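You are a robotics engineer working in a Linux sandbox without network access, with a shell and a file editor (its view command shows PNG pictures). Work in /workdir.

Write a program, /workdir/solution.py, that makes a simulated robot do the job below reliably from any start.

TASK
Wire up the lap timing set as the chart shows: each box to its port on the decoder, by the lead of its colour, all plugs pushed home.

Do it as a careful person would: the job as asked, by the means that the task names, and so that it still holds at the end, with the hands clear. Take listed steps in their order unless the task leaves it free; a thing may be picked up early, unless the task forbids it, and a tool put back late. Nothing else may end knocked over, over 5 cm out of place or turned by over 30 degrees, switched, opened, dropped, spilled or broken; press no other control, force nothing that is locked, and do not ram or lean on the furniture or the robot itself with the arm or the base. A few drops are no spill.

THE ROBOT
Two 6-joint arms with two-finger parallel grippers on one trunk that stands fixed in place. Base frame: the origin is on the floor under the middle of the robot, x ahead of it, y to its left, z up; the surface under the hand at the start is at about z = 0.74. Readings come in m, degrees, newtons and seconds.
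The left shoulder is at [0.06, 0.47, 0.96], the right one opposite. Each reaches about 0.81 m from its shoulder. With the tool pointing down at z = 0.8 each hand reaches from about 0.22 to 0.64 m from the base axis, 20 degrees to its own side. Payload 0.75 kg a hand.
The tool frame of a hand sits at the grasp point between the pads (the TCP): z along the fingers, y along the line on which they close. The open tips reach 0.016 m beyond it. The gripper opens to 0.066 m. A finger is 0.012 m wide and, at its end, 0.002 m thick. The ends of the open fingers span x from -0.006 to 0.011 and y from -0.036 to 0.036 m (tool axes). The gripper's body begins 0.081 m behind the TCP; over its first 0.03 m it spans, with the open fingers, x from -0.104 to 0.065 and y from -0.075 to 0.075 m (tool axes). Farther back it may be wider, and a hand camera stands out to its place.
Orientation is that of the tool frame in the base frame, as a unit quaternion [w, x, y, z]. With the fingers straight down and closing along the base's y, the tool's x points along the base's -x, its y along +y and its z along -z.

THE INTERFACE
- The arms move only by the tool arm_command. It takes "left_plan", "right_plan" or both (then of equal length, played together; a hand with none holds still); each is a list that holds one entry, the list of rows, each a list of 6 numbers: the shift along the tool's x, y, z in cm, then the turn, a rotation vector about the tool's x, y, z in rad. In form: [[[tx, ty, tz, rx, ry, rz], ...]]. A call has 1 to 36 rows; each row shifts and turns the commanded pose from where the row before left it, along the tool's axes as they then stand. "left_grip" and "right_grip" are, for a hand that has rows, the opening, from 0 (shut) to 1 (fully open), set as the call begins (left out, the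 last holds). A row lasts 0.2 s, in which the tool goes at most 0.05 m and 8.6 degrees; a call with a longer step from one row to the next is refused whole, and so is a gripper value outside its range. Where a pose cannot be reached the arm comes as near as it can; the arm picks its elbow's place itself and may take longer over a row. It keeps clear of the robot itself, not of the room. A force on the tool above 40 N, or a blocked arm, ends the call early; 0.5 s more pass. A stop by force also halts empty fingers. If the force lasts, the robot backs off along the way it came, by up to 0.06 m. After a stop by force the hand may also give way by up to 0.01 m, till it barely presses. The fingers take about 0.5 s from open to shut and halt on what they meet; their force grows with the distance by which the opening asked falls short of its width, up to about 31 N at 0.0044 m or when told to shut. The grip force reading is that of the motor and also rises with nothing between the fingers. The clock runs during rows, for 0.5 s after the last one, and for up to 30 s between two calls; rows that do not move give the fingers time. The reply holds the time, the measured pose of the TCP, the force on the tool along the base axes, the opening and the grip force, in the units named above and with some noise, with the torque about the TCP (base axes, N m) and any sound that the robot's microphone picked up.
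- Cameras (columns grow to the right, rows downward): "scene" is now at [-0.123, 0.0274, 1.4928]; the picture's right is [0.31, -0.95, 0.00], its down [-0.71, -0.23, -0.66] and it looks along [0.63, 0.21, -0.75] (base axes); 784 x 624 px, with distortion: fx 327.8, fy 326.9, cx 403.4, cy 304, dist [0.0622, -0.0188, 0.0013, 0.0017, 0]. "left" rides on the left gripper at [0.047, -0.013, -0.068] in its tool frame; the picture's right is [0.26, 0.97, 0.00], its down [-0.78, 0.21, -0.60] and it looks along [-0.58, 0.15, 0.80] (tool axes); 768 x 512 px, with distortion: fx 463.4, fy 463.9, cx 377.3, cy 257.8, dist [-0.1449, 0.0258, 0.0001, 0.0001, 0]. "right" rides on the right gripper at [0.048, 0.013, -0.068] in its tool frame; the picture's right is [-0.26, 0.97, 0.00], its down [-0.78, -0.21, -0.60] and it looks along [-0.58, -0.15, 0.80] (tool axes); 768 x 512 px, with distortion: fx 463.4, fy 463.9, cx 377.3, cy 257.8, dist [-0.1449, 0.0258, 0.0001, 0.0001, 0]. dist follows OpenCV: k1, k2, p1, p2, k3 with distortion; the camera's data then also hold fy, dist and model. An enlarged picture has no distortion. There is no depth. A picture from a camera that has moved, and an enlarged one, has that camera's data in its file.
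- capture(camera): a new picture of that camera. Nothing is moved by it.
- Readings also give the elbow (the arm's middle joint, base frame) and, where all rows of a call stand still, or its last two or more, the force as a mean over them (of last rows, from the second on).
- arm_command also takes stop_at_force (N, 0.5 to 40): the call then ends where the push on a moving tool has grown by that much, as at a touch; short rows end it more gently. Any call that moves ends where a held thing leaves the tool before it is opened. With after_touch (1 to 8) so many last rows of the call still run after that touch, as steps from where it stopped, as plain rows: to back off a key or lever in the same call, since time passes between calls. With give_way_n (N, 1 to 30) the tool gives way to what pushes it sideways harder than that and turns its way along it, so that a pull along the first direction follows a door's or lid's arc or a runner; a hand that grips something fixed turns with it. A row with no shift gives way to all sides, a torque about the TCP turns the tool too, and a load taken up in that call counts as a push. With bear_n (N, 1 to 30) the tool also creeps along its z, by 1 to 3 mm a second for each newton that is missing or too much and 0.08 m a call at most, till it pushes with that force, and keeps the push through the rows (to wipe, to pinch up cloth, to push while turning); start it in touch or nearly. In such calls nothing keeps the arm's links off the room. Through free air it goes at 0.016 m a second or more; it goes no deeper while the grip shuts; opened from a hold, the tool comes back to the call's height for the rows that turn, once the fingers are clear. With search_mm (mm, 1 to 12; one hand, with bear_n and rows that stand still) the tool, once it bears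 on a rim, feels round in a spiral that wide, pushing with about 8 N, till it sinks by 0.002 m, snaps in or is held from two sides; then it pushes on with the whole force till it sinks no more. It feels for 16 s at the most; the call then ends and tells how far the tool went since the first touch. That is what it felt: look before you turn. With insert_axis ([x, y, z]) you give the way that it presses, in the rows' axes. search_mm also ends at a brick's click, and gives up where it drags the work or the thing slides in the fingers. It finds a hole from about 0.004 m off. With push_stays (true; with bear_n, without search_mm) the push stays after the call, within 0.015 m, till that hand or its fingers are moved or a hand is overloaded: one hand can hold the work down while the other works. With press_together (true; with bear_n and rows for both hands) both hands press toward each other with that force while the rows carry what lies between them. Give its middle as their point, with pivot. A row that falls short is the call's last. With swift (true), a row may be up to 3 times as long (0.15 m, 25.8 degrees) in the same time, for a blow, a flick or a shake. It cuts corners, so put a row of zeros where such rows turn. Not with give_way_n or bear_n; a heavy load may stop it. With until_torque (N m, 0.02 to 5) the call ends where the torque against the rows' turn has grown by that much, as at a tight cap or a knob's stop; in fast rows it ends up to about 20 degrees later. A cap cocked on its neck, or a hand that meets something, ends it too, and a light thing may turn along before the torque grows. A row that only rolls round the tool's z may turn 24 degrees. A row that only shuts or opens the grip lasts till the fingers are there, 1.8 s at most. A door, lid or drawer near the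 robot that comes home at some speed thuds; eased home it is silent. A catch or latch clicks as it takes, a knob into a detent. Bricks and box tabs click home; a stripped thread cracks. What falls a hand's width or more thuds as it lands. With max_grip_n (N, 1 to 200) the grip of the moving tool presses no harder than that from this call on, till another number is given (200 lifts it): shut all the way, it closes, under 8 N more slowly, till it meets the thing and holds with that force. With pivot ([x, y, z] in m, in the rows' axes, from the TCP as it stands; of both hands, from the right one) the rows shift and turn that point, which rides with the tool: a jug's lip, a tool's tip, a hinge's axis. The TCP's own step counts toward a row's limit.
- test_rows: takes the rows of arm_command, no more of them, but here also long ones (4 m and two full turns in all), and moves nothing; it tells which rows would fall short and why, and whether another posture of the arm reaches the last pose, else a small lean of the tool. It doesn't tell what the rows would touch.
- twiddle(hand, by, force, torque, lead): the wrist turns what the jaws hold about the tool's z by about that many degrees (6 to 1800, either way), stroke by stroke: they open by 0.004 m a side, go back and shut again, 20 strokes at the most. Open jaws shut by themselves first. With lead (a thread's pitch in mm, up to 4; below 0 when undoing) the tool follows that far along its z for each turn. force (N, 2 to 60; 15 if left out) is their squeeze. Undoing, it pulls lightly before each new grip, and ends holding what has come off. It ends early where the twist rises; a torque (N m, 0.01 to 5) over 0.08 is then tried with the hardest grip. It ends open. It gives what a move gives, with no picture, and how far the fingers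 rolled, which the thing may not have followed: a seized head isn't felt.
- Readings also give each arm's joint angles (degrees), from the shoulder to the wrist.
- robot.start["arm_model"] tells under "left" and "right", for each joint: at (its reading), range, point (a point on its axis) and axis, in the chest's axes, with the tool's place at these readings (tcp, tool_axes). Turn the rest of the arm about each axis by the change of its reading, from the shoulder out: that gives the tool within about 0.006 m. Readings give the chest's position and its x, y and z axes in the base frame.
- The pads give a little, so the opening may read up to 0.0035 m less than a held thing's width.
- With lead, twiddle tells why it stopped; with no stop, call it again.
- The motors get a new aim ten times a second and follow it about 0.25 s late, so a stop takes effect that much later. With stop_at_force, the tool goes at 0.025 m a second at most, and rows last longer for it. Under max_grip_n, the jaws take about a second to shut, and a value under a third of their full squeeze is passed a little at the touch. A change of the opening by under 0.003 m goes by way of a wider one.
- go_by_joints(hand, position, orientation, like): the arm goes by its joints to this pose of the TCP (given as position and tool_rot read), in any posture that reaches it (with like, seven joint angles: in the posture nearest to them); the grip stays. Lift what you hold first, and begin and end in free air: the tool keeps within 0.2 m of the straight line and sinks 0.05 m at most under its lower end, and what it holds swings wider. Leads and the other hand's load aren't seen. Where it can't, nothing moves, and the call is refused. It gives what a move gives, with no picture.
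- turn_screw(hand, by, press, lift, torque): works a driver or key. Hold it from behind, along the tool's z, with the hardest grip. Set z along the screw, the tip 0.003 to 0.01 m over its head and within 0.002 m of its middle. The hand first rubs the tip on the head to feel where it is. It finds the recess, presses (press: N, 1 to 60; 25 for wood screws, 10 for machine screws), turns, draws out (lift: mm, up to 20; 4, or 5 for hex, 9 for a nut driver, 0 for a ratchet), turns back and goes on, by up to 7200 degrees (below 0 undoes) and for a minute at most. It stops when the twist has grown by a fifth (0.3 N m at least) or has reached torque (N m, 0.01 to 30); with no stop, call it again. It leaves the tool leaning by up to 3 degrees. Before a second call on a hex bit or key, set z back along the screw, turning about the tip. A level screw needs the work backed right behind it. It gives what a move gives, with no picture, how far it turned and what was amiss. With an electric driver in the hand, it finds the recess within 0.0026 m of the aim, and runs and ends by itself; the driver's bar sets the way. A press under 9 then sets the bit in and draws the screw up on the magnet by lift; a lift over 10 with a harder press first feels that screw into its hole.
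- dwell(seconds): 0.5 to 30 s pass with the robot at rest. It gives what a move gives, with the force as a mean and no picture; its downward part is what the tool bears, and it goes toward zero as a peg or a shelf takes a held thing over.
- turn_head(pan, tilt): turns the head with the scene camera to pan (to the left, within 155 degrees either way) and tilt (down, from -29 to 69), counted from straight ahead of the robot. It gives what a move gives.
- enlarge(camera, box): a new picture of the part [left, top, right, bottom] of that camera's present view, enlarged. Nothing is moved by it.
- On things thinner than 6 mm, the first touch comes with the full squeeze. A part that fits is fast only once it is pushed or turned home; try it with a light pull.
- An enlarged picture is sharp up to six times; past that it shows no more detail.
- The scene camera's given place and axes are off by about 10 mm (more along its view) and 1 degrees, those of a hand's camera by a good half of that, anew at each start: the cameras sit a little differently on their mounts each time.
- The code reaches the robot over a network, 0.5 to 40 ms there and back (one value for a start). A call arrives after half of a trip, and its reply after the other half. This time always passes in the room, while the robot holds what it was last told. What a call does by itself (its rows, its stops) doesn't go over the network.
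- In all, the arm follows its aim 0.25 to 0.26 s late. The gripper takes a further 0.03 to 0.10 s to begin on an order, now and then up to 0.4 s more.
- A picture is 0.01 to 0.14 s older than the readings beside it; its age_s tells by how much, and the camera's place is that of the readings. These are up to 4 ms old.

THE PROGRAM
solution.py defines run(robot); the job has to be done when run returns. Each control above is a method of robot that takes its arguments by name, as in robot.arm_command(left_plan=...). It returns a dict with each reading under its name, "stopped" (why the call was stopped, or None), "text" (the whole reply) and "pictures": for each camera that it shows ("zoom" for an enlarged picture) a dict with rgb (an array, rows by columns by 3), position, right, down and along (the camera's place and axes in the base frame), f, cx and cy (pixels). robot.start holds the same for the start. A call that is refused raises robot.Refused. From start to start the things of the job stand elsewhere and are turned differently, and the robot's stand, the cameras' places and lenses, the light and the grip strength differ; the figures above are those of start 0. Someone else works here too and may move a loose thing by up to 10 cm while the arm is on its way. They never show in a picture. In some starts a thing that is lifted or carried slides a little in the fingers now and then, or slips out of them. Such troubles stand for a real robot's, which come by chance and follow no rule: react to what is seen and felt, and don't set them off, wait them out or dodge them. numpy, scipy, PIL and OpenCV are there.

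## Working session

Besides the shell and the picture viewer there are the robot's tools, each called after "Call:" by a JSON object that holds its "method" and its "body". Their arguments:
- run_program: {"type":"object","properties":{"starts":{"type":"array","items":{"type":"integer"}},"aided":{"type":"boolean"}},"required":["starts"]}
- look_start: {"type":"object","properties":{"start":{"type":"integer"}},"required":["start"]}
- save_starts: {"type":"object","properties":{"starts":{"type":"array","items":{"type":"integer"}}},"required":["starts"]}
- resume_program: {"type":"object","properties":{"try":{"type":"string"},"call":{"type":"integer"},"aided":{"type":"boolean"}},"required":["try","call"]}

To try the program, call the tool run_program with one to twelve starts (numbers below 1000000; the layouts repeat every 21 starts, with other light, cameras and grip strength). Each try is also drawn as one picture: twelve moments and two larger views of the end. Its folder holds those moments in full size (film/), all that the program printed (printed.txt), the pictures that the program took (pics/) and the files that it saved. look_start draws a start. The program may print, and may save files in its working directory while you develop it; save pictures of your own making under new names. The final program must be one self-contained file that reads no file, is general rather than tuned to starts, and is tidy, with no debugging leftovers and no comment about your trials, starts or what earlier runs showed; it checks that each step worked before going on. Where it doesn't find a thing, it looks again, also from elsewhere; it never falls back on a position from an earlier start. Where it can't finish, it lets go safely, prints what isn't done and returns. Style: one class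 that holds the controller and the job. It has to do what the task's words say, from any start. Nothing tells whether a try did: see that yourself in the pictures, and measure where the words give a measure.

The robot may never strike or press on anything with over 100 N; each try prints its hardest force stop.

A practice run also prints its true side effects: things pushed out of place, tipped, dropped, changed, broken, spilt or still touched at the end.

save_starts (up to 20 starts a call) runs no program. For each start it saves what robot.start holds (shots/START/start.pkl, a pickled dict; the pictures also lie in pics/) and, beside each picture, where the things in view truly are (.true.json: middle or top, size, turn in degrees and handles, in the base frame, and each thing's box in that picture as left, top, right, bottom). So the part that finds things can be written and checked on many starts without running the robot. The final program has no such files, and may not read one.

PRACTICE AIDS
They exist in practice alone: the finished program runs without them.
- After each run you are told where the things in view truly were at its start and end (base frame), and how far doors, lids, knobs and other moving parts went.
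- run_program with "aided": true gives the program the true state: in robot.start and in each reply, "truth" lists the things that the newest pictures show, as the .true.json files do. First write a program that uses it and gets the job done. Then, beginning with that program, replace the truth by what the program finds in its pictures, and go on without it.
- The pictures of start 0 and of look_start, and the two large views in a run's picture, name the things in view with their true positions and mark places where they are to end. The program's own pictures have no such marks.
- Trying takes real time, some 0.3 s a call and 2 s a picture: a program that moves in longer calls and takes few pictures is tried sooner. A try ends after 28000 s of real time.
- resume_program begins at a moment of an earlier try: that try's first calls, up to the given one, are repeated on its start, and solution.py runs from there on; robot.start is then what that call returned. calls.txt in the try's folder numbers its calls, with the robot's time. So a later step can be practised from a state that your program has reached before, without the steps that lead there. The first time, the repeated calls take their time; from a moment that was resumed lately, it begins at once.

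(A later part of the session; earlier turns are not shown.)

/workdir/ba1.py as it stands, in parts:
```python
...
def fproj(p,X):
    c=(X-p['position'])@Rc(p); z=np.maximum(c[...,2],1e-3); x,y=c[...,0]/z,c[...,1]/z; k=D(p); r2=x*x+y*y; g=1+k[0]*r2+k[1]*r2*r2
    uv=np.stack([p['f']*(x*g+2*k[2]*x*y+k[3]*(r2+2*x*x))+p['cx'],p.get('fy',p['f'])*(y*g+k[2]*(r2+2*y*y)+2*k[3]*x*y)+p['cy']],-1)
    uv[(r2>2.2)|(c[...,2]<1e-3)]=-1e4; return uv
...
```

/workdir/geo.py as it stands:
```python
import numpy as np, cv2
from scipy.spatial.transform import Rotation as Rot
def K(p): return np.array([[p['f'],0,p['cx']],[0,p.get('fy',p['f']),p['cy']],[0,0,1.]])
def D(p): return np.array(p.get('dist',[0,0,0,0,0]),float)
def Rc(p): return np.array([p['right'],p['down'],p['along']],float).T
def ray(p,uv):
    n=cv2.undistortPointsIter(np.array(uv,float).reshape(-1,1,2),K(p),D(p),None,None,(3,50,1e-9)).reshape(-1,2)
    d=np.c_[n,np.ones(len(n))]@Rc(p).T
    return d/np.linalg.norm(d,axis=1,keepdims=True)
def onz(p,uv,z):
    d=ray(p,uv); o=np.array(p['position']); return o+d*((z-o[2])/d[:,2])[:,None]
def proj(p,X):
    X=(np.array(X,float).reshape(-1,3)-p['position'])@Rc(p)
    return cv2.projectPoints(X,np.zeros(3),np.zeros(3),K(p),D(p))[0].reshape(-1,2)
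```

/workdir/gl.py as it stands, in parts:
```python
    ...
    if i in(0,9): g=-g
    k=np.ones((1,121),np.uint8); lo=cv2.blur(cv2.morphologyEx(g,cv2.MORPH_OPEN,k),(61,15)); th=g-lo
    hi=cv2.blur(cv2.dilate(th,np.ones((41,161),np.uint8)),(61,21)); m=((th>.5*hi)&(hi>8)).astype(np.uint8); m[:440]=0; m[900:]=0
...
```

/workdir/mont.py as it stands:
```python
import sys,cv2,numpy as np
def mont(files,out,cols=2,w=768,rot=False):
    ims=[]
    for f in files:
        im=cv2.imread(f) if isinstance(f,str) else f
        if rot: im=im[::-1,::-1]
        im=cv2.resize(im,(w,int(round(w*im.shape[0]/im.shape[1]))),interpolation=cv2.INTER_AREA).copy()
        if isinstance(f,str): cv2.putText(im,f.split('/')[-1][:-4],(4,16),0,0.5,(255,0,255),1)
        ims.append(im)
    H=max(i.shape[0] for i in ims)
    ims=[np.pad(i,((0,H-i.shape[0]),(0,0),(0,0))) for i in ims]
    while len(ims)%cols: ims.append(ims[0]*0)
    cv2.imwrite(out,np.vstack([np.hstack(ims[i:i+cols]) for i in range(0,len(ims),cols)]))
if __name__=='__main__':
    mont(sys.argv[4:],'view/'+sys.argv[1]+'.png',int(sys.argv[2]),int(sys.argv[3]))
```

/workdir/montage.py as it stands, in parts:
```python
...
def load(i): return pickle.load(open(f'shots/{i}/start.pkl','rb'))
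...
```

Call:
{"method": "run_program", "body": {"starts": [0,1,2,3,4,5,6,7,8,9,10,11]}}

```text
start 0: the program ran to its end; ended at 12 s after 10 calls; force stops 0; side effects: none; picture: runs/009_start0/film.png
truly, at the start (base frame, m): yellow lead middle [0.354, 0.204, 0.743]; yellow plug middle [0.48, 0.197, 0.747], turned -108.0 degrees; yellow plug middle [0.46, 0.136, 0.747], turned -108.0 degrees; red lead middle [0.273, 0.373, 0.742]; red plug middle [0.376, 0.428, 0.747], turned -78.0 degrees; red plug middle [0.389, 0.366, 0.747], turned -78.0 degrees; blue lead middle [0.282, -0.127, 0.743]; blue plug middle [0.383, -0.069, 0.746], turned -76.0 degrees; blue plug middle [0.399, -0.131, 0.746], turned -77.0 degrees; green lead middle [0.342, -0.228, 0.743]; green plug middle [0.449, -0.177, 0.747], turned -79.0 degrees; green plug middle [0.46, -0.239, 0.747], turned -80.0 degrees; white lead middle [0.344, 0.011, 0.743]; white plug middle [0.444, 0.075, 0.747], turned -73.0 degrees; white plug middle [0.462, 0.014, 0.747], turned -73.0 degrees
truly, at the end (base frame, m): yellow lead middle [0.354, 0.204, 0.743]; yellow plug middle [0.48, 0.197, 0.747], turned -108.0 degrees; yellow plug middle [0.46, 0.136, 0.747], turned -108.0 degrees; red lead middle [0.273, 0.373, 0.742]; red plug middle [0.376, 0.428, 0.747], turned -78.0 degrees; red plug middle [0.389, 0.366, 0.747], turned -78.0 degrees; blue lead middle [0.282, -0.127, 0.743]; blue plug middle [0.383, -0.069, 0.746], turned -76.0 degrees; blue plug middle [0.399, -0.131, 0.746], turned -77.0 degrees; green lead middle [0.342, -0.228, 0.743]; green plug middle [0.449, -0.177, 0.747], turned -79.0 degrees; green plug middle [0.46, -0.239, 0.747], turned -80.0 degrees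; white lead middle [0.344, 0.011, 0.743]; white plug middle [0.444, 0.075, 0.747], turned -73.0 degrees; white plug middle [0.462, 0.014, 0.747], turned -73.0 degrees
[273.4355 332.4327] 82.67919675306395
[419.6591 331.8405] 76.62728546445322
[564.6481 332.693 ] 86.93440147302678

start 1: the program ran to its end; ended at 11 s after 10 calls; force stops 0; side effects: none; picture: runs/009_start1/film.png
truly, at the start (base frame, m): yellow lead middle [0.338, 0.115, 0.743]; yellow plug middle [0.434, 0.197, 0.747], turned -64.0 degrees; yellow plug middle [0.462, 0.139, 0.747], turned -64.0 degrees; red lead middle [0.341, 0.308, 0.743]; red plug middle [0.439, 0.372, 0.747], turned -73.0 degrees; red plug middle [0.457, 0.311, 0.747], turned -73.0 degrees; blue lead middle [0.347, -0.282, 0.743]; blue plug middle [0.448, -0.236, 0.746], turned -72.0 degrees; blue plug middle [0.467, -0.297, 0.746], turned -72.0 degrees; green lead middle [0.254, -0.375, 0.74]; green plug middle [0.37, -0.359, 0.747], turned -97.0 degrees; green plug middle [0.363, -0.42, 0.747], turned -97.0 degrees; white lead middle [0.342, -0.128, 0.743]; white plug middle [0.449, -0.078, 0.747], turned -81.0 degrees; white plug middle [0.46, -0.141, 0.747], turned -81.0 degrees
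truly, at the end (base frame, m): yellow lead middle [0.338, 0.115, 0.743]; yellow plug middle [0.434, 0.197, 0.747], turned -64.0 degrees; yellow plug middle [0.462, 0.139, 0.747], turned -64.0 degrees; red lead middle [0.341, 0.308, 0.743]; red plug middle [0.439, 0.372, 0.747], turned -73.0 degrees; red plug middle [0.457, 0.311, 0.747], turned -73.0 degrees; blue lead middle [0.347, -0.282, 0.743]; blue plug middle [0.448, -0.236, 0.746], turned -72.0 degrees; blue plug middle [0.467, -0.297, 0.746], turned -72.0 degrees; green lead middle [0.254, -0.375, 0.74]; green plug middle [0.37, -0.359, 0.747], turned -97.0 degrees; green plug middle [0.363, -0.42, 0.747], turned -97.0 degrees; white lead middle [0.342, -0.128, 0.743]; white plug middle [0.449, -0.078, 0.747], turned -81.0 degrees; white plug middle [0.46, -0.141, 0.747], turned -81.0 degrees
[282.6194 331.0276] 76.91150803442255
[418.5917 330.4995] 71.27077433588971
[553.4319 331.3194] 80.88785910254555

start 2: the program ran to its end; ended at 11 s after 10 calls; force stops 0; side effects: none; picture: runs/009_start2/film.png
truly, at the start (base frame, m): yellow lead middle [0.265, 0.171, 0.742]; yellow plug middle [0.377, 0.229, 0.747], turned -77.0 degrees; yellow plug middle [0.391, 0.167, 0.747], turned -77.0 degrees; red lead middle [0.356, 0.44, 0.743]; red plug middle [0.47, 0.418, 0.747], turned -117.0 degrees; red plug middle [0.441, 0.361, 0.747], turned -117.0 degrees; blue lead middle [0.354, -0.2, 0.743]; blue plug middle [0.432, -0.114, 0.746], turned -59.0 degrees; blue plug middle [0.466, -0.169, 0.746], turned -59.0 degrees; green lead middle [0.302, -0.362, 0.743]; green plug middle [0.395, -0.288, 0.747], turned -67.0 degrees; green plug middle [0.42, -0.347, 0.747], turned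 -67.0 degrees; white lead middle [0.348, 0.02, 0.743]; white plug middle [0.451, 0.077, 0.747], turned -77.0 degrees; white plug middle [0.466, 0.015, 0.747], turned -77.0 degrees
truly, at the end (base frame, m): yellow lead middle [0.265, 0.171, 0.742]; yellow plug middle [0.377, 0.229, 0.747], turned -77.0 degrees; yellow plug middle [0.391, 0.167, 0.747], turned -77.0 degrees; red lead middle [0.356, 0.44, 0.743]; red plug middle [0.47, 0.418, 0.747], turned -117.0 degrees; red plug middle [0.441, 0.361, 0.747], turned -117.0 degrees; blue lead middle [0.354, -0.2, 0.743]; blue plug middle [0.432, -0.114, 0.746], turned -59.0 degrees; blue plug middle [0.466, -0.169, 0.746], turned -59.0 degrees; green lead middle [0.302, -0.362, 0.743]; green plug middle [0.395, -0.288, 0.747], turned -67.0 degrees; green plug middle [0.42, -0.347, 0.747], turned -67.0 degrees; white lead middle [0.348, 0.02, 0.743]; white plug middle [0.451, 0.077, 0.747], turned -77.0 degrees; white plug middle [0.466, 0.015, 0.747], turned -77.0 degrees
[257.2411 336.5771] 93.35330008467069
[422.181 336.331] 86.54127272112345
[586.0774 337.5651] 98.25467588959759

start 3: the program ran to its end; ended at 11 s after 10 calls; force stops 0; side effects: none; picture: runs/009_start3/film.png
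truly, at the start (base frame, m): yellow lead middle [0.27, 0.228, 0.743]; yellow plug middle [0.389, 0.271, 0.747], turned -85.0 degrees; yellow plug middle [0.395, 0.207, 0.747], turned -85.0 degrees; red lead middle [0.318, 0.409, 0.743]; red plug middle [0.431, 0.382, 0.747], turned -120.0 degrees; red plug middle [0.4, 0.327, 0.747], turned -120.0 degrees; blue lead middle [0.288, -0.056, 0.743]; blue plug middle [0.399, -0.088, 0.747], turned -122.0 degrees; blue plug middle [0.366, -0.141, 0.746], turned -120.0 degrees; green lead middle [0.309, -0.32, 0.743]; green plug middle [0.427, -0.307, 0.747], turned -99.0 degrees; green plug middle [0.416, -0.37, 0.747], turned -99.0 degrees; white lead middle [0.295, -0.029, 0.744]; white plug middle [0.384, 0.054, 0.747], turned -60.0 degrees; white plug middle [0.41, -0.004, 0.747], turned -67.0 degrees
truly, at the end (base frame, m): yellow lead middle [0.27, 0.228, 0.743]; yellow plug middle [0.389, 0.271, 0.747], turned -85.0 degrees; yellow plug middle [0.395, 0.207, 0.747], turned -85.0 degrees; red lead middle [0.318, 0.409, 0.743]; red plug middle [0.431, 0.382, 0.747], turned -120.0 degrees; red plug middle [0.4, 0.327, 0.747], turned -120.0 degrees; blue lead middle [0.288, -0.056, 0.743]; blue plug middle [0.399, -0.088, 0.747], turned -122.0 degrees; blue plug middle [0.366, -0.141, 0.746], turned -120.0 degrees; green lead middle [0.309, -0.32, 0.743]; green plug middle [0.427, -0.307, 0.747], turned -99.0 degrees; green plug middle [0.416, -0.37, 0.747], turned -99.0 degrees; white lead middle [0.295, -0.029, 0.744]; white plug middle [0.384, 0.054, 0.747], turned -60.0 degrees; white plug middle [0.41, -0.004, 0.747], turned -67.0 degrees
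[284.8316 330.8316] 75.80593553065212
[418.7101 330.6736] 70.2652557391045
[551.795  331.7248] 79.79258976774588

start 4: the program ran to its end; ended at 11 s after 10 calls; force stops 0; side effects: none; picture: runs/009_start4/film.png
truly, at the start (base frame, m): yellow lead middle [0.283, 0.255, 0.743]; yellow plug middle [0.407, 0.235, 0.747], turned -115.0 degrees; yellow plug middle [0.382, 0.176, 0.747], turned -114.0 degrees; red lead middle [0.305, 0.374, 0.744]; red plug middle [0.422, 0.377, 0.747], turned -104.0 degrees; red plug middle [0.405, 0.314, 0.747], turned -105.0 degrees; blue lead middle [0.276, -0.072, 0.742]; blue plug middle [0.386, -0.035, 0.746], turned -87.0 degrees; blue plug middle [0.389, -0.099, 0.746], turned -87.0 degrees; green lead middle [0.291, -0.332, 0.743]; green plug middle [0.389, -0.266, 0.747], turned -72.0 degrees; green plug middle [0.409, -0.327, 0.747], turned -72.0 degrees; white lead middle [0.324, 0.122, 0.743]; white plug middle [0.446, 0.105, 0.747], turned -121.0 degrees; white plug middle [0.413, 0.051, 0.747], turned -121.0 degrees
truly, at the end (base frame, m): yellow lead middle [0.283, 0.255, 0.743]; yellow plug middle [0.407, 0.235, 0.747], turned -115.0 degrees; yellow plug middle [0.382, 0.176, 0.747], turned -114.0 degrees; red lead middle [0.305, 0.374, 0.744]; red plug middle [0.422, 0.377, 0.747], turned -104.0 degrees; red plug middle [0.405, 0.314, 0.747], turned -105.0 degrees; blue lead middle [0.276, -0.072, 0.742]; blue plug middle [0.386, -0.035, 0.746], turned -87.0 degrees; blue plug middle [0.389, -0.099, 0.746], turned -87.0 degrees; green lead middle [0.291, -0.332, 0.743]; green plug middle [0.389, -0.266, 0.747], turned -72.0 degrees; green plug middle [0.409, -0.327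, 0.747], turned -72.0 degrees; white lead middle [0.324, 0.122, 0.743]; white plug middle [0.446, 0.105, 0.747], turned -121.0 degrees; white plug middle [0.413, 0.051, 0.747], turned -121.0 degrees
[260.9578 335.4178] 90.43599373604115
[420.9784 334.4987] 83.80110296021786
[579.4241 335.2972] 95.064834422253

start 5: the program ran to its end; ended at 11 s after 10 calls; force stops 0; side effects: none; picture: runs/009_start5/film.png
truly, at the start (base frame, m): yellow lead middle [0.32, 0.056, 0.743]; yellow plug middle [0.423, 0.129, 0.747], turned -70.0 degrees; yellow plug middle [0.444, 0.073, 0.747], turned -65.0 degrees; red lead middle [0.337, 0.223, 0.743]; red plug middle [0.446, 0.264, 0.747], turned -85.0 degrees; red plug middle [0.451, 0.2, 0.747], turned -85.0 degrees; blue lead middle [0.319, -0.168, 0.743]; blue plug middle [0.431, -0.2, 0.746], turned -122.0 degrees; blue plug middle [0.397, -0.254, 0.746], turned -122.0 degrees; green lead middle [0.258, -0.436, 0.741]; green plug middle [0.345, -0.355, 0.747], turned -63.0 degrees; green plug middle [0.374, -0.411, 0.747], turned -63.0 degrees; white lead middle [0.32, 0.0, 0.745]; white plug middle [0.438, 0.019, 0.747], turned -92.0 degrees; white plug middle [0.43, -0.041, 0.747], turned -97.0 degrees
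truly, at the end (base frame, m): yellow lead middle [0.32, 0.056, 0.743]; yellow plug middle [0.423, 0.129, 0.747], turned -70.0 degrees; yellow plug middle [0.444, 0.073, 0.747], turned -65.0 degrees; red lead middle [0.337, 0.223, 0.743]; red plug middle [0.446, 0.264, 0.747], turned -85.0 degrees; red plug middle [0.451, 0.2, 0.747], turned -85.0 degrees; blue lead middle [0.319, -0.168, 0.743]; blue plug middle [0.431, -0.2, 0.746], turned -122.0 degrees; blue plug middle [0.397, -0.254, 0.746], turned -122.0 degrees; green lead middle [0.258, -0.436, 0.741]; green plug middle [0.345, -0.355, 0.747], turned -63.0 degrees; green plug middle [0.374, -0.411, 0.747], turned -63.0 degrees; white lead middle [0.32, 0.0, 0.745]; white plug middle [0.438, 0.019, 0.747], turned -92.0 degrees; white plug middle [0.43, -0.041, 0.747], turned -97.0 degrees
[261.8504 335.681 ] 89.87121175709822
[420.8472 334.7287] 83.26407932919975
[578.2465 335.5137] 94.46836601231857

start 6: the program ran to its end; ended at 11 s after 10 calls; force stops 0; side effects: none; picture: runs/009_start6/film.png
truly, at the start (base frame, m): yellow lead middle [0.313, 0.174, 0.744]; yellow plug middle [0.427, 0.225, 0.747], turned -79.0 degrees; yellow plug middle [0.442, 0.166, 0.747], turned -84.0 degrees; red lead middle [0.314, 0.389, 0.743]; red plug middle [0.43, 0.384, 0.747], turned -108.0 degrees; red plug middle [0.41, 0.324, 0.747], turned -108.0 degrees; blue lead middle [0.347, -0.046, 0.743]; blue plug middle [0.461, -0.027, 0.746], turned -96.0 degrees; blue plug middle [0.454, -0.09, 0.746], turned -96.0 degrees; green lead middle [0.356, -0.253, 0.743]; green plug middle [0.453, -0.185, 0.747], turned -70.0 degrees; green plug middle [0.475, -0.245, 0.747], turned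 -70.0 degrees; white lead middle [0.336, 0.136, 0.743]; white plug middle [0.455, 0.103, 0.747], turned -121.0 degrees; white plug middle [0.406, 0.044, 0.747], turned -122.0 degrees
truly, at the end (base frame, m): yellow lead middle [0.313, 0.174, 0.744]; yellow plug middle [0.427, 0.225, 0.747], turned -79.0 degrees; yellow plug middle [0.442, 0.166, 0.747], turned -84.0 degrees; red lead middle [0.314, 0.389, 0.743]; red plug middle [0.43, 0.384, 0.747], turned -108.0 degrees; red plug middle [0.41, 0.324, 0.747], turned -108.0 degrees; blue lead middle [0.347, -0.046, 0.743]; blue plug middle [0.461, -0.027, 0.746], turned -96.0 degrees; blue plug middle [0.454, -0.09, 0.746], turned -96.0 degrees; green lead middle [0.356, -0.253, 0.743]; green plug middle [0.453, -0.185, 0.747], turned -70.0 degrees; green plug middle [0.475, -0.245, 0.747], turned -70.0 degrees; white lead middle [0.336, 0.136, 0.743]; white plug middle [0.455, 0.103, 0.747], turned -121.0 degrees; white plug middle [0.406, 0.044, 0.747], turned -122.0 degrees
[278.3993 331.2825] 79.67556205807936
[419.2572 330.9194] 73.85757818698968
[559.085  331.8468] 83.8093430142377

start 7: the program ran to its end; ended at 11 s after 10 calls; force stops 0; side effects: none; picture: runs/009_start7/film.png
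truly, at the start (base frame, m): yellow lead middle [0.333, 0.065, 0.744]; yellow plug middle [0.445, 0.123, 0.747], turned -73.0 degrees; yellow plug middle [0.461, 0.061, 0.747], turned -81.0 degrees; red lead middle [0.373, 0.335, 0.743]; red plug middle [0.483, 0.298, 0.747], turned -125.0 degrees; red plug middle [0.446, 0.246, 0.747], turned -125.0 degrees; blue lead middle [0.338, -0.231, 0.743]; blue plug middle [0.436, -0.167, 0.746], turned -73.0 degrees; blue plug middle [0.454, -0.229, 0.746], turned -73.0 degrees; green lead middle [0.364, -0.375, 0.743]; green plug middle [0.476, -0.414, 0.747], turned -125.0 degrees; green plug middle [0.44, -0.467, 0.747], turned -125.0 degrees; white lead middle [0.367, -0.039, 0.743]; white plug middle [0.477, 0.006, 0.747], turned -84.0 degrees; white plug middle [0.484, -0.058, 0.747], turned -84.0 degrees
truly, at the end (base frame, m): yellow lead middle [0.333, 0.065, 0.744]; yellow plug middle [0.445, 0.123, 0.747], turned -73.0 degrees; yellow plug middle [0.461, 0.061, 0.747], turned -81.0 degrees; red lead middle [0.373, 0.335, 0.743]; red plug middle [0.483, 0.298, 0.747], turned -125.0 degrees; red plug middle [0.446, 0.246, 0.747], turned -125.0 degrees; blue lead middle [0.338, -0.231, 0.743]; blue plug middle [0.436, -0.167, 0.746], turned -73.0 degrees; blue plug middle [0.454, -0.229, 0.746], turned -73.0 degrees; green lead middle [0.364, -0.375, 0.743]; green plug middle [0.476, -0.414, 0.747], turned -125.0 degrees; green plug middle [0.44, -0.467, 0.747], turned -125.0 degrees; white lead middle [0.367, -0.039, 0.743]; white plug middle [0.477, 0.006, 0.747], turned -84.0 degrees; white plug middle [0.484, -0.058, 0.747], turned -84.0 degrees
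[283.8454 331.2303] 75.87772172108065
[418.0577 330.3634] 70.28007253114944
[550.8758 331.0057] 79.7413666467288

start 8: the program ran to its end; ended at 12 s after 10 calls; force stops 0; side effects: none; picture: runs/009_start8/film.png
truly, at the start (base frame, m): yellow lead middle [0.244, 0.168, 0.744]; yellow plug middle [0.364, 0.207, 0.747], turned -87.0 degrees; yellow plug middle [0.368, 0.139, 0.747], turned -87.0 degrees; red lead middle [0.316, 0.344, 0.743]; red plug middle [0.414, 0.408, 0.747], turned -73.0 degrees; red plug middle [0.432, 0.347, 0.747], turned -73.0 degrees; blue lead middle [0.31, -0.199, 0.744]; blue plug middle [0.395, -0.119, 0.746], turned -63.0 degrees; blue plug middle [0.422, -0.177, 0.746], turned -64.0 degrees; green lead middle [0.282, -0.316, 0.743]; green plug middle [0.393, -0.281, 0.747], turned -86.0 degrees; green plug middle [0.399, -0.339, 0.747], turned -87.0 degrees; white lead middle [0.26, 0.032, 0.744]; white plug middle [0.372, 0.058, 0.747], turned -96.0 degrees; white plug middle [0.374, -0.006, 0.747], turned -92.0 degrees
truly, at the end (base frame, m): yellow lead middle [0.244, 0.168, 0.744]; yellow plug middle [0.364, 0.207, 0.747], turned -87.0 degrees; yellow plug middle [0.368, 0.139, 0.747], turned -87.0 degrees; red lead middle [0.316, 0.344, 0.743]; red plug middle [0.414, 0.408, 0.747], turned -73.0 degrees; red plug middle [0.432, 0.347, 0.747], turned -73.0 degrees; blue lead middle [0.31, -0.199, 0.744]; blue plug middle [0.395, -0.119, 0.746], turned -63.0 degrees; blue plug middle [0.422, -0.177, 0.746], turned -64.0 degrees; green lead middle [0.282, -0.316, 0.743]; green plug middle [0.393, -0.281, 0.747], turned -86.0 degrees; green plug middle [0.399, -0.339, 0.747], turned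 -87.0 degrees; white lead middle [0.26, 0.032, 0.744]; white plug middle [0.372, 0.058, 0.747], turned -96.0 degrees; white plug middle [0.374, -0.006, 0.747], turned -92.0 degrees
[263.9745 334.5864] 88.63348795724158
[420.755  333.8211] 82.13737115035417
[576.1252 334.6691] 93.17752708787538

start 9: the program ran to its end; ended at 11 s after 10 calls; force stops 0; side effects: none; picture: runs/009_start9/film.png
truly, at the start (base frame, m): yellow lead middle [0.254, 0.237, 0.743]; yellow plug middle [0.374, 0.195, 0.747], turned -121.0 degrees; yellow plug middle [0.339, 0.144, 0.747], turned -124.0 degrees; red lead middle [0.306, 0.32, 0.744]; red plug middle [0.423, 0.33, 0.747], turned -102.0 degrees; red plug middle [0.408, 0.268, 0.747], turned -100.0 degrees; blue lead middle [0.276, -0.209, 0.743]; blue plug middle [0.391, -0.191, 0.746], turned -97.0 degrees; blue plug middle [0.383, -0.254, 0.746], turned -97.0 degrees; green lead middle [0.3, -0.399, 0.743]; green plug middle [0.396, -0.329, 0.747], turned -70.0 degrees; green plug middle [0.418, -0.388, 0.747], turned -70.0 degrees; white lead middle [0.285, -0.06, 0.743]; white plug middle [0.403, -0.047, 0.747], turned -99.0 degrees; white plug middle [0.393, -0.11, 0.747], turned -99.0 degrees
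truly, at the end (base frame, m): yellow lead middle [0.254, 0.237, 0.743]; yellow plug middle [0.374, 0.195, 0.747], turned -121.0 degrees; yellow plug middle [0.339, 0.144, 0.747], turned -124.0 degrees; red lead middle [0.306, 0.32, 0.744]; red plug middle [0.423, 0.33, 0.747], turned -102.0 degrees; red plug middle [0.408, 0.268, 0.747], turned -100.0 degrees; blue lead middle [0.276, -0.209, 0.743]; blue plug middle [0.391, -0.191, 0.746], turned -97.0 degrees; blue plug middle [0.383, -0.254, 0.746], turned -97.0 degrees; green lead middle [0.3, -0.399, 0.743]; green plug middle [0.396, -0.329, 0.747], turned -70.0 degrees; green plug middle [0.418, -0.388, 0.747], turned -70.0 degrees; white lead middle [0.285, -0.06, 0.743]; white plug middle [0.403, -0.047, 0.747], turned -99.0 degrees; white plug middle [0.393, -0.11, 0.747], turned -99.0 degrees
[282.9161 330.5142] 76.7617447371859
[418.6286 330.0786] 71.14855627902057
[553.2924 330.9328] 80.73920297656377

start 10: the program ran to its end; ended at 11 s after 10 calls; force stops 0; side effects: none; picture: runs/009_start10/film.png
truly, at the start (base frame, m): yellow lead middle [0.32, 0.095, 0.745]; yellow plug middle [0.416, 0.16, 0.747], turned -76.0 degrees; yellow plug middle [0.455, 0.107, 0.747], turned -70.0 degrees; red lead middle [0.3, 0.224, 0.743]; red plug middle [0.384, 0.302, 0.747], turned -61.0 degrees; red plug middle [0.415, 0.247, 0.747], turned -69.0 degrees; blue lead middle [0.314, -0.187, 0.743]; blue plug middle [0.428, -0.206, 0.746], turned -116.0 degrees; blue plug middle [0.401, -0.263, 0.746], turned -116.0 degrees; green lead middle [0.354, -0.314, 0.743]; green plug middle [0.477, -0.272, 0.747], turned -121.0 degrees; green plug middle [0.444, -0.326, 0.747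], turned -121.0 degrees; white lead middle [0.347, 0.033, 0.743]; white plug middle [0.461, -0.001, 0.747], turned -122.0 degrees; white plug middle [0.426, -0.055, 0.747], turned -122.0 degrees
truly, at the end (base frame, m): yellow lead middle [0.32, 0.095, 0.745]; yellow plug middle [0.416, 0.16, 0.747], turned -76.0 degrees; yellow plug middle [0.455, 0.107, 0.747], turned -70.0 degrees; red lead middle [0.3, 0.224, 0.743]; red plug middle [0.384, 0.302, 0.747], turned -61.0 degrees; red plug middle [0.415, 0.247, 0.747], turned -69.0 degrees; blue lead middle [0.314, -0.187, 0.743]; blue plug middle [0.428, -0.206, 0.746], turned -116.0 degrees; blue plug middle [0.401, -0.263, 0.746], turned -116.0 degrees; green lead middle [0.354, -0.314, 0.743]; green plug middle [0.477, -0.272, 0.747], turned -121.0 degrees; green plug middle [0.444, -0.326, 0.747], turned -121.0 degrees; white lead middle [0.347, 0.033, 0.743]; white plug middle [0.461, -0.001, 0.747], turned -122.0 degrees; white plug middle [0.426, -0.055, 0.747], turned -122.0 degrees
[267.3669 334.2499] 86.8678212243735
[420.854 333.969] 80.5203268704962
[573.3322 335.0693] 91.40151814710399

start 11: the program ran to its end; ended at 12 s after 10 calls; force stops 0; side effects: none; picture: runs/009_start11/film.png
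truly, at the start (base frame, m): yellow lead middle [0.352, 0.122, 0.743]; yellow plug middle [0.47, 0.166, 0.747], turned -84.0 degrees; yellow plug middle [0.477, 0.103, 0.747], turned -84.0 degrees; red lead middle [0.359, 0.266, 0.743]; red plug middle [0.458, 0.326, 0.747], turned -75.0 degrees; red plug middle [0.475, 0.265, 0.747], turned -75.0 degrees; blue lead middle [0.345, -0.162, 0.743]; blue plug middle [0.458, -0.133, 0.746], turned -92.0 degrees; blue plug middle [0.456, -0.197, 0.746], turned -92.0 degrees; green lead middle [0.332, -0.455, 0.743]; green plug middle [0.424, -0.38, 0.747], turned -67.0 degrees; green plug middle [0.449, -0.439, 0.747], turned -67.0 degrees; white lead middle [0.326, 0.012, 0.744]; white plug middle [0.442, 0.036, 0.747], turned -92.0 degrees; white plug middle [0.438, -0.027, 0.747], turned -95.0 degrees
truly, at the end (base frame, m): yellow lead middle [0.352, 0.122, 0.743]; yellow plug middle [0.47, 0.166, 0.747], turned -84.0 degrees; yellow plug middle [0.477, 0.103, 0.747], turned -84.0 degrees; red lead middle [0.359, 0.266, 0.743]; red plug middle [0.458, 0.326, 0.747], turned -75.0 degrees; red plug middle [0.475, 0.265, 0.747], turned -75.0 degrees; blue lead middle [0.345, -0.162, 0.743]; blue plug middle [0.458, -0.133, 0.746], turned -92.0 degrees; blue plug middle [0.456, -0.197, 0.746], turned -92.0 degrees; green lead middle [0.332, -0.455, 0.743]; green plug middle [0.424, -0.38, 0.747], turned -67.0 degrees; green plug middle [0.449, -0.439, 0.747], turned -67.0 degrees; white lead middle [0.326, 0.012, 0.744]; white plug middle [0.442, 0.036, 0.747], turned -92.0 degrees; white plug middle [0.438, -0.027, 0.747], turned -95.0 degrees
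[284.7681 330.8723] 75.3627099603185
[418.0597 330.0985] 69.81492013542876
[550.0367 330.7776] 79.22236183725295
```

```bash
cd /workdir; ls runs
```

```text
003_start0
004_start0
005_start1
006_start0
007_start0
008_start0
009_start0
009_start1
009_start10
009_start11
009_start2
009_start3
009_start4
009_start5
009_start6
009_start7
009_start8
009_start9
```

```bash
cd /workdir; sed -i 's/k=np.ones((1,121),np.uint8)/k=np.ones((111,111),np.uint8)/' gl.py; python3 gl.py
```

```text
0 LOOP cap 17.07 base -34.35 prof [22, 21, 20, 19, 22, 21, 21, 20, 21, 18, 89, 77, 82, 77, 79, 79, 79, 80, 79, 80, 83]
1 POWER cap 17.00 base -34.48 prof [29, 29, 30, 30, 30, 31, 30, 28, 36, 139, 91, 75, 71, 73, 75, 74, 73, 75, 71, 72, 75]
2 LOOP cap 13.85 base -31.73 prof [33, 31, 32, 32, 32, 33, 34, 32, 33, 30, 137, 132, 57, 59, 59, 58, 56, 57, 58, 59, 57]
3 POWER cap 12.40 base -30.93 prof [30, 31, 32, 33, 29, 31, 33, 30, 68, 147, 65, 57, 54, 56, 56, 56, 57, 56, 56, 56, 57]
4 BOARD cap 12.78 base -31.15 prof [33, 31, 33, 34, 32, 33, 32, 32, 30, 31, 32, 32, 30, 32, 33, 33, 25, 151, 118, 57, 55]
5 LIGHTS cap 12.62 base -30.98 prof [23, 21, 22, 22, 21, 27, 104, 86, 38, 37, 38, 39, 38, 39, 37, 38, 38, 38, 39, 38, 39]
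6 HORN cap 13.90 base -31.58 prof [18, 19, 18, 19, 20, 23, 105, 100, 41, 41, 43, 41, 42, 42, 42, 42, 43, 45, 43, 42, 42]
7 BOARD cap 17.05 base -34.25 prof [19, 19, 19, 19, 19, 21, 21, 20, 20, 21, 20, 22, 22, 21, 22, 20, 27, 100, 82, 54, 56]
8 LIGHTS cap 15.98 base -33.60 prof [18, 18, 17, 18, 17, 16, 67, 94, 45, 41, 40, 40, 39, 40, 38, 40, 38, 40, 40, 40, 41]
9 HORN cap 16.95 base -34.08 prof [17, 16, 16, 17, 15, 49, 95, 115, 130, 127, 127, 127, 127, 127, 127, 129, 127, 128, 128, 127, 127]
    "L": "1,99 1,1 38,1 38,10 14,10 14,99",
    "O": "28,101 9,96 3,88 0,74 0,27 3,12 11,3 26,-1 38,-1 48,7 54,19 54,30 52,86 43,98 | 27,90 38,86 41,76 41,19 37,13 30,10 18,13 14,26 14,81 19,88",
    "P": "32,99 0,99 0,0 13,0 13,46 38,49 46,56 49,64 47,88 40,96 | 14,90 29,90 35,84 35,66 30,57 14,57",
    "W": "1,100 16,1 27,1 41,72 55,2 64,0 81,100 70,100 59,30 46,99 36,99 22,30 12,98",
    "E": "1,99 1,1 38,1 38,9 14,11 14,47 34,47 34,57 14,57 14,89 38,89 38,99",
    "R": "1,100 1,1 14,1 14,46 24,46 38,1 50,1 37,49 48,63 48,87 42,94 33,98 | 14,90 29,90 35,83 35,68 28,58 14,58",
    "B": "1,99 1,1 29,1 39,3 49,12 52,25 49,44 37,53 45,58 49,65 49,87 42,95 35,99 | 14,48 29,48 36,42 39,25 33,12 14,12 | 14,89 28,89 35,84 37,70 32,61 14,59",
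    "A": "22,101 0,2 13,2 18,25 38,25 43,1 54,1 35,99 | 27,78 34,35 20,35",
    "D": "1,100 1,1 37,1 47,11 51,24 51,85 44,93 36,98 | 14,89 32,87 37,77 37,21 34,14 27,10 14,10",
    "I": "2,99 0,1 13,1 13,99",
    "G": "14,100 5,90 1,76 1,31 3,13 9,4 18,-1 32,-1 43,9 46,0 53,0 53,49 28,49 28,40 41,38 41,20 33,11 26,9 17,14 14,31 17,84 22,89 33,89 39,82 39,68 52,68 52,88 45,96 37,100",
    "H": "1,99 1,1 14,1 14,46 39,46 39,2 53,0 53,99 40,99 40,57 16,57 14,99",
    "T": "2,100 2,89 17,89 17,1 29,1 31,88 47,88 47,98",
    "S": "22,100 11,97 4,91 1,82 1,71 6,58 35,31 37,17 33,11 24,9 17,15 12,30 1,28 3,12 10,3 20,-1 30,-1 40,2 47,9 50,19 50,30 41,45 15,69 13,81 17,87 27,89 34,83 37,71 48,74 48,78 40,95",
    "N": "1,99 1,1 11,1 11,67 40,1 49,1 49,99 38,99 38,36 10,99",
LOOP [-113, -66, 1, 68]
   0 H 17.07 k 17.06 b 0.01 [ 0.01  0.05 -0.05  0.02] [-34.43 -34.23 -34.23 -34.39]
   2 H 13.85 k 13.91 b 0.00 [-0.11  0.02 -0.02  0.05] [-31.77 -31.65 -31.65 -31.75]
POWER [-159, -101, -37, 56, 107]
   1 H 17.00 k 17.00 b 0.18 [0.12 0.2  0.25 0.2  0.13] [-34.48 -34.35 -34.47 -34.49 -34.51]
   3 H 12.40 k 12.37 b -0.15 [-0.18 -0.04 -0.13 -0.14 -0.21] [-30.91 -30.84 -30.95 -31.   -30.95]
BOARD [-155, -91, -29, 37, 101]
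   4 H 12.78 k 12.78 b 0.03 [ 0.    0.03  0.06  0.06 -0.  ] [-31.19 -30.99 -31.28 -31.17 -31.19]
   7 H 17.05 k 16.96 b -0.04 [ 0.05  0.07  0.04 -0.08 -0.15] [-34.27 -34.11 -34.34 -34.31 -34.32]
LIGHTS [-157, -107, -79, -12, 52, 106]
   5 H 12.62 k 12.63 b -0.10 [-0.13 -0.13 -0.03 -0.09 -0.15 -0.08] [-31.08 -30.82 -31.11 -30.96 -31.07 -30.79]
   8 H 15.98 k 15.95 b 0.15 [0.21 0.16 0.1  0.25 0.16 0.07] [-33.55 -33.36 -33.71 -33.61 -33.78 -33.57]
HORN [-127, -59, 8, 72]
   6 H 13.90 k 13.87 b -0.00 [-0.01  0.05  0.05 -0.07] [-31.56 -31.51 -31.63 -31.6 ]
   9 H 16.95 k 17.04 b 0.01 [-0.13 -0.04  0.06  0.05] [-34.   -33.91 -34.09 -34.13]
```

```bash
cd /workdir; cat > t2.py <<'EOF'
import pickle,glob,numpy as np,cv2
from ba1 import fproj
from mont import mont
ims=[]
for s in range(12):
    x,y=np.meshgrid(np.arange(.66,.2,-.0014),np.arange(.58,-.64,-.0014),indexing='ij'); X=np.stack([x,y,np.full(x.shape,.747)],-1); im=np.zeros(x.shape+(3,),np.uint8)
    for n in(0,1,3,2):
        p=list(pickle.load(open(glob.glob(f'runs/009_start{s}/{n:02d}_*.pkl')[0],'rb'))['pictures'].values())[0]
        uv=fproj(p,X).astype(np.float32); ok=(uv>0).all(-1)&(uv[...,0]<p['rgb'].shape[1]-1)&(uv[...,1]<p['rgb'].shape[0]-1)
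        im[ok]=cv2.remap(p['rgb'],uv[...,0],uv[...,1],cv2.INTER_LINEAR)[ok]
    ims.append(im[...,::-1].copy())
mont(ims,'view/a.png',2,871)
EOF
python3 t2.py && echo ok
```

```text
ok
```

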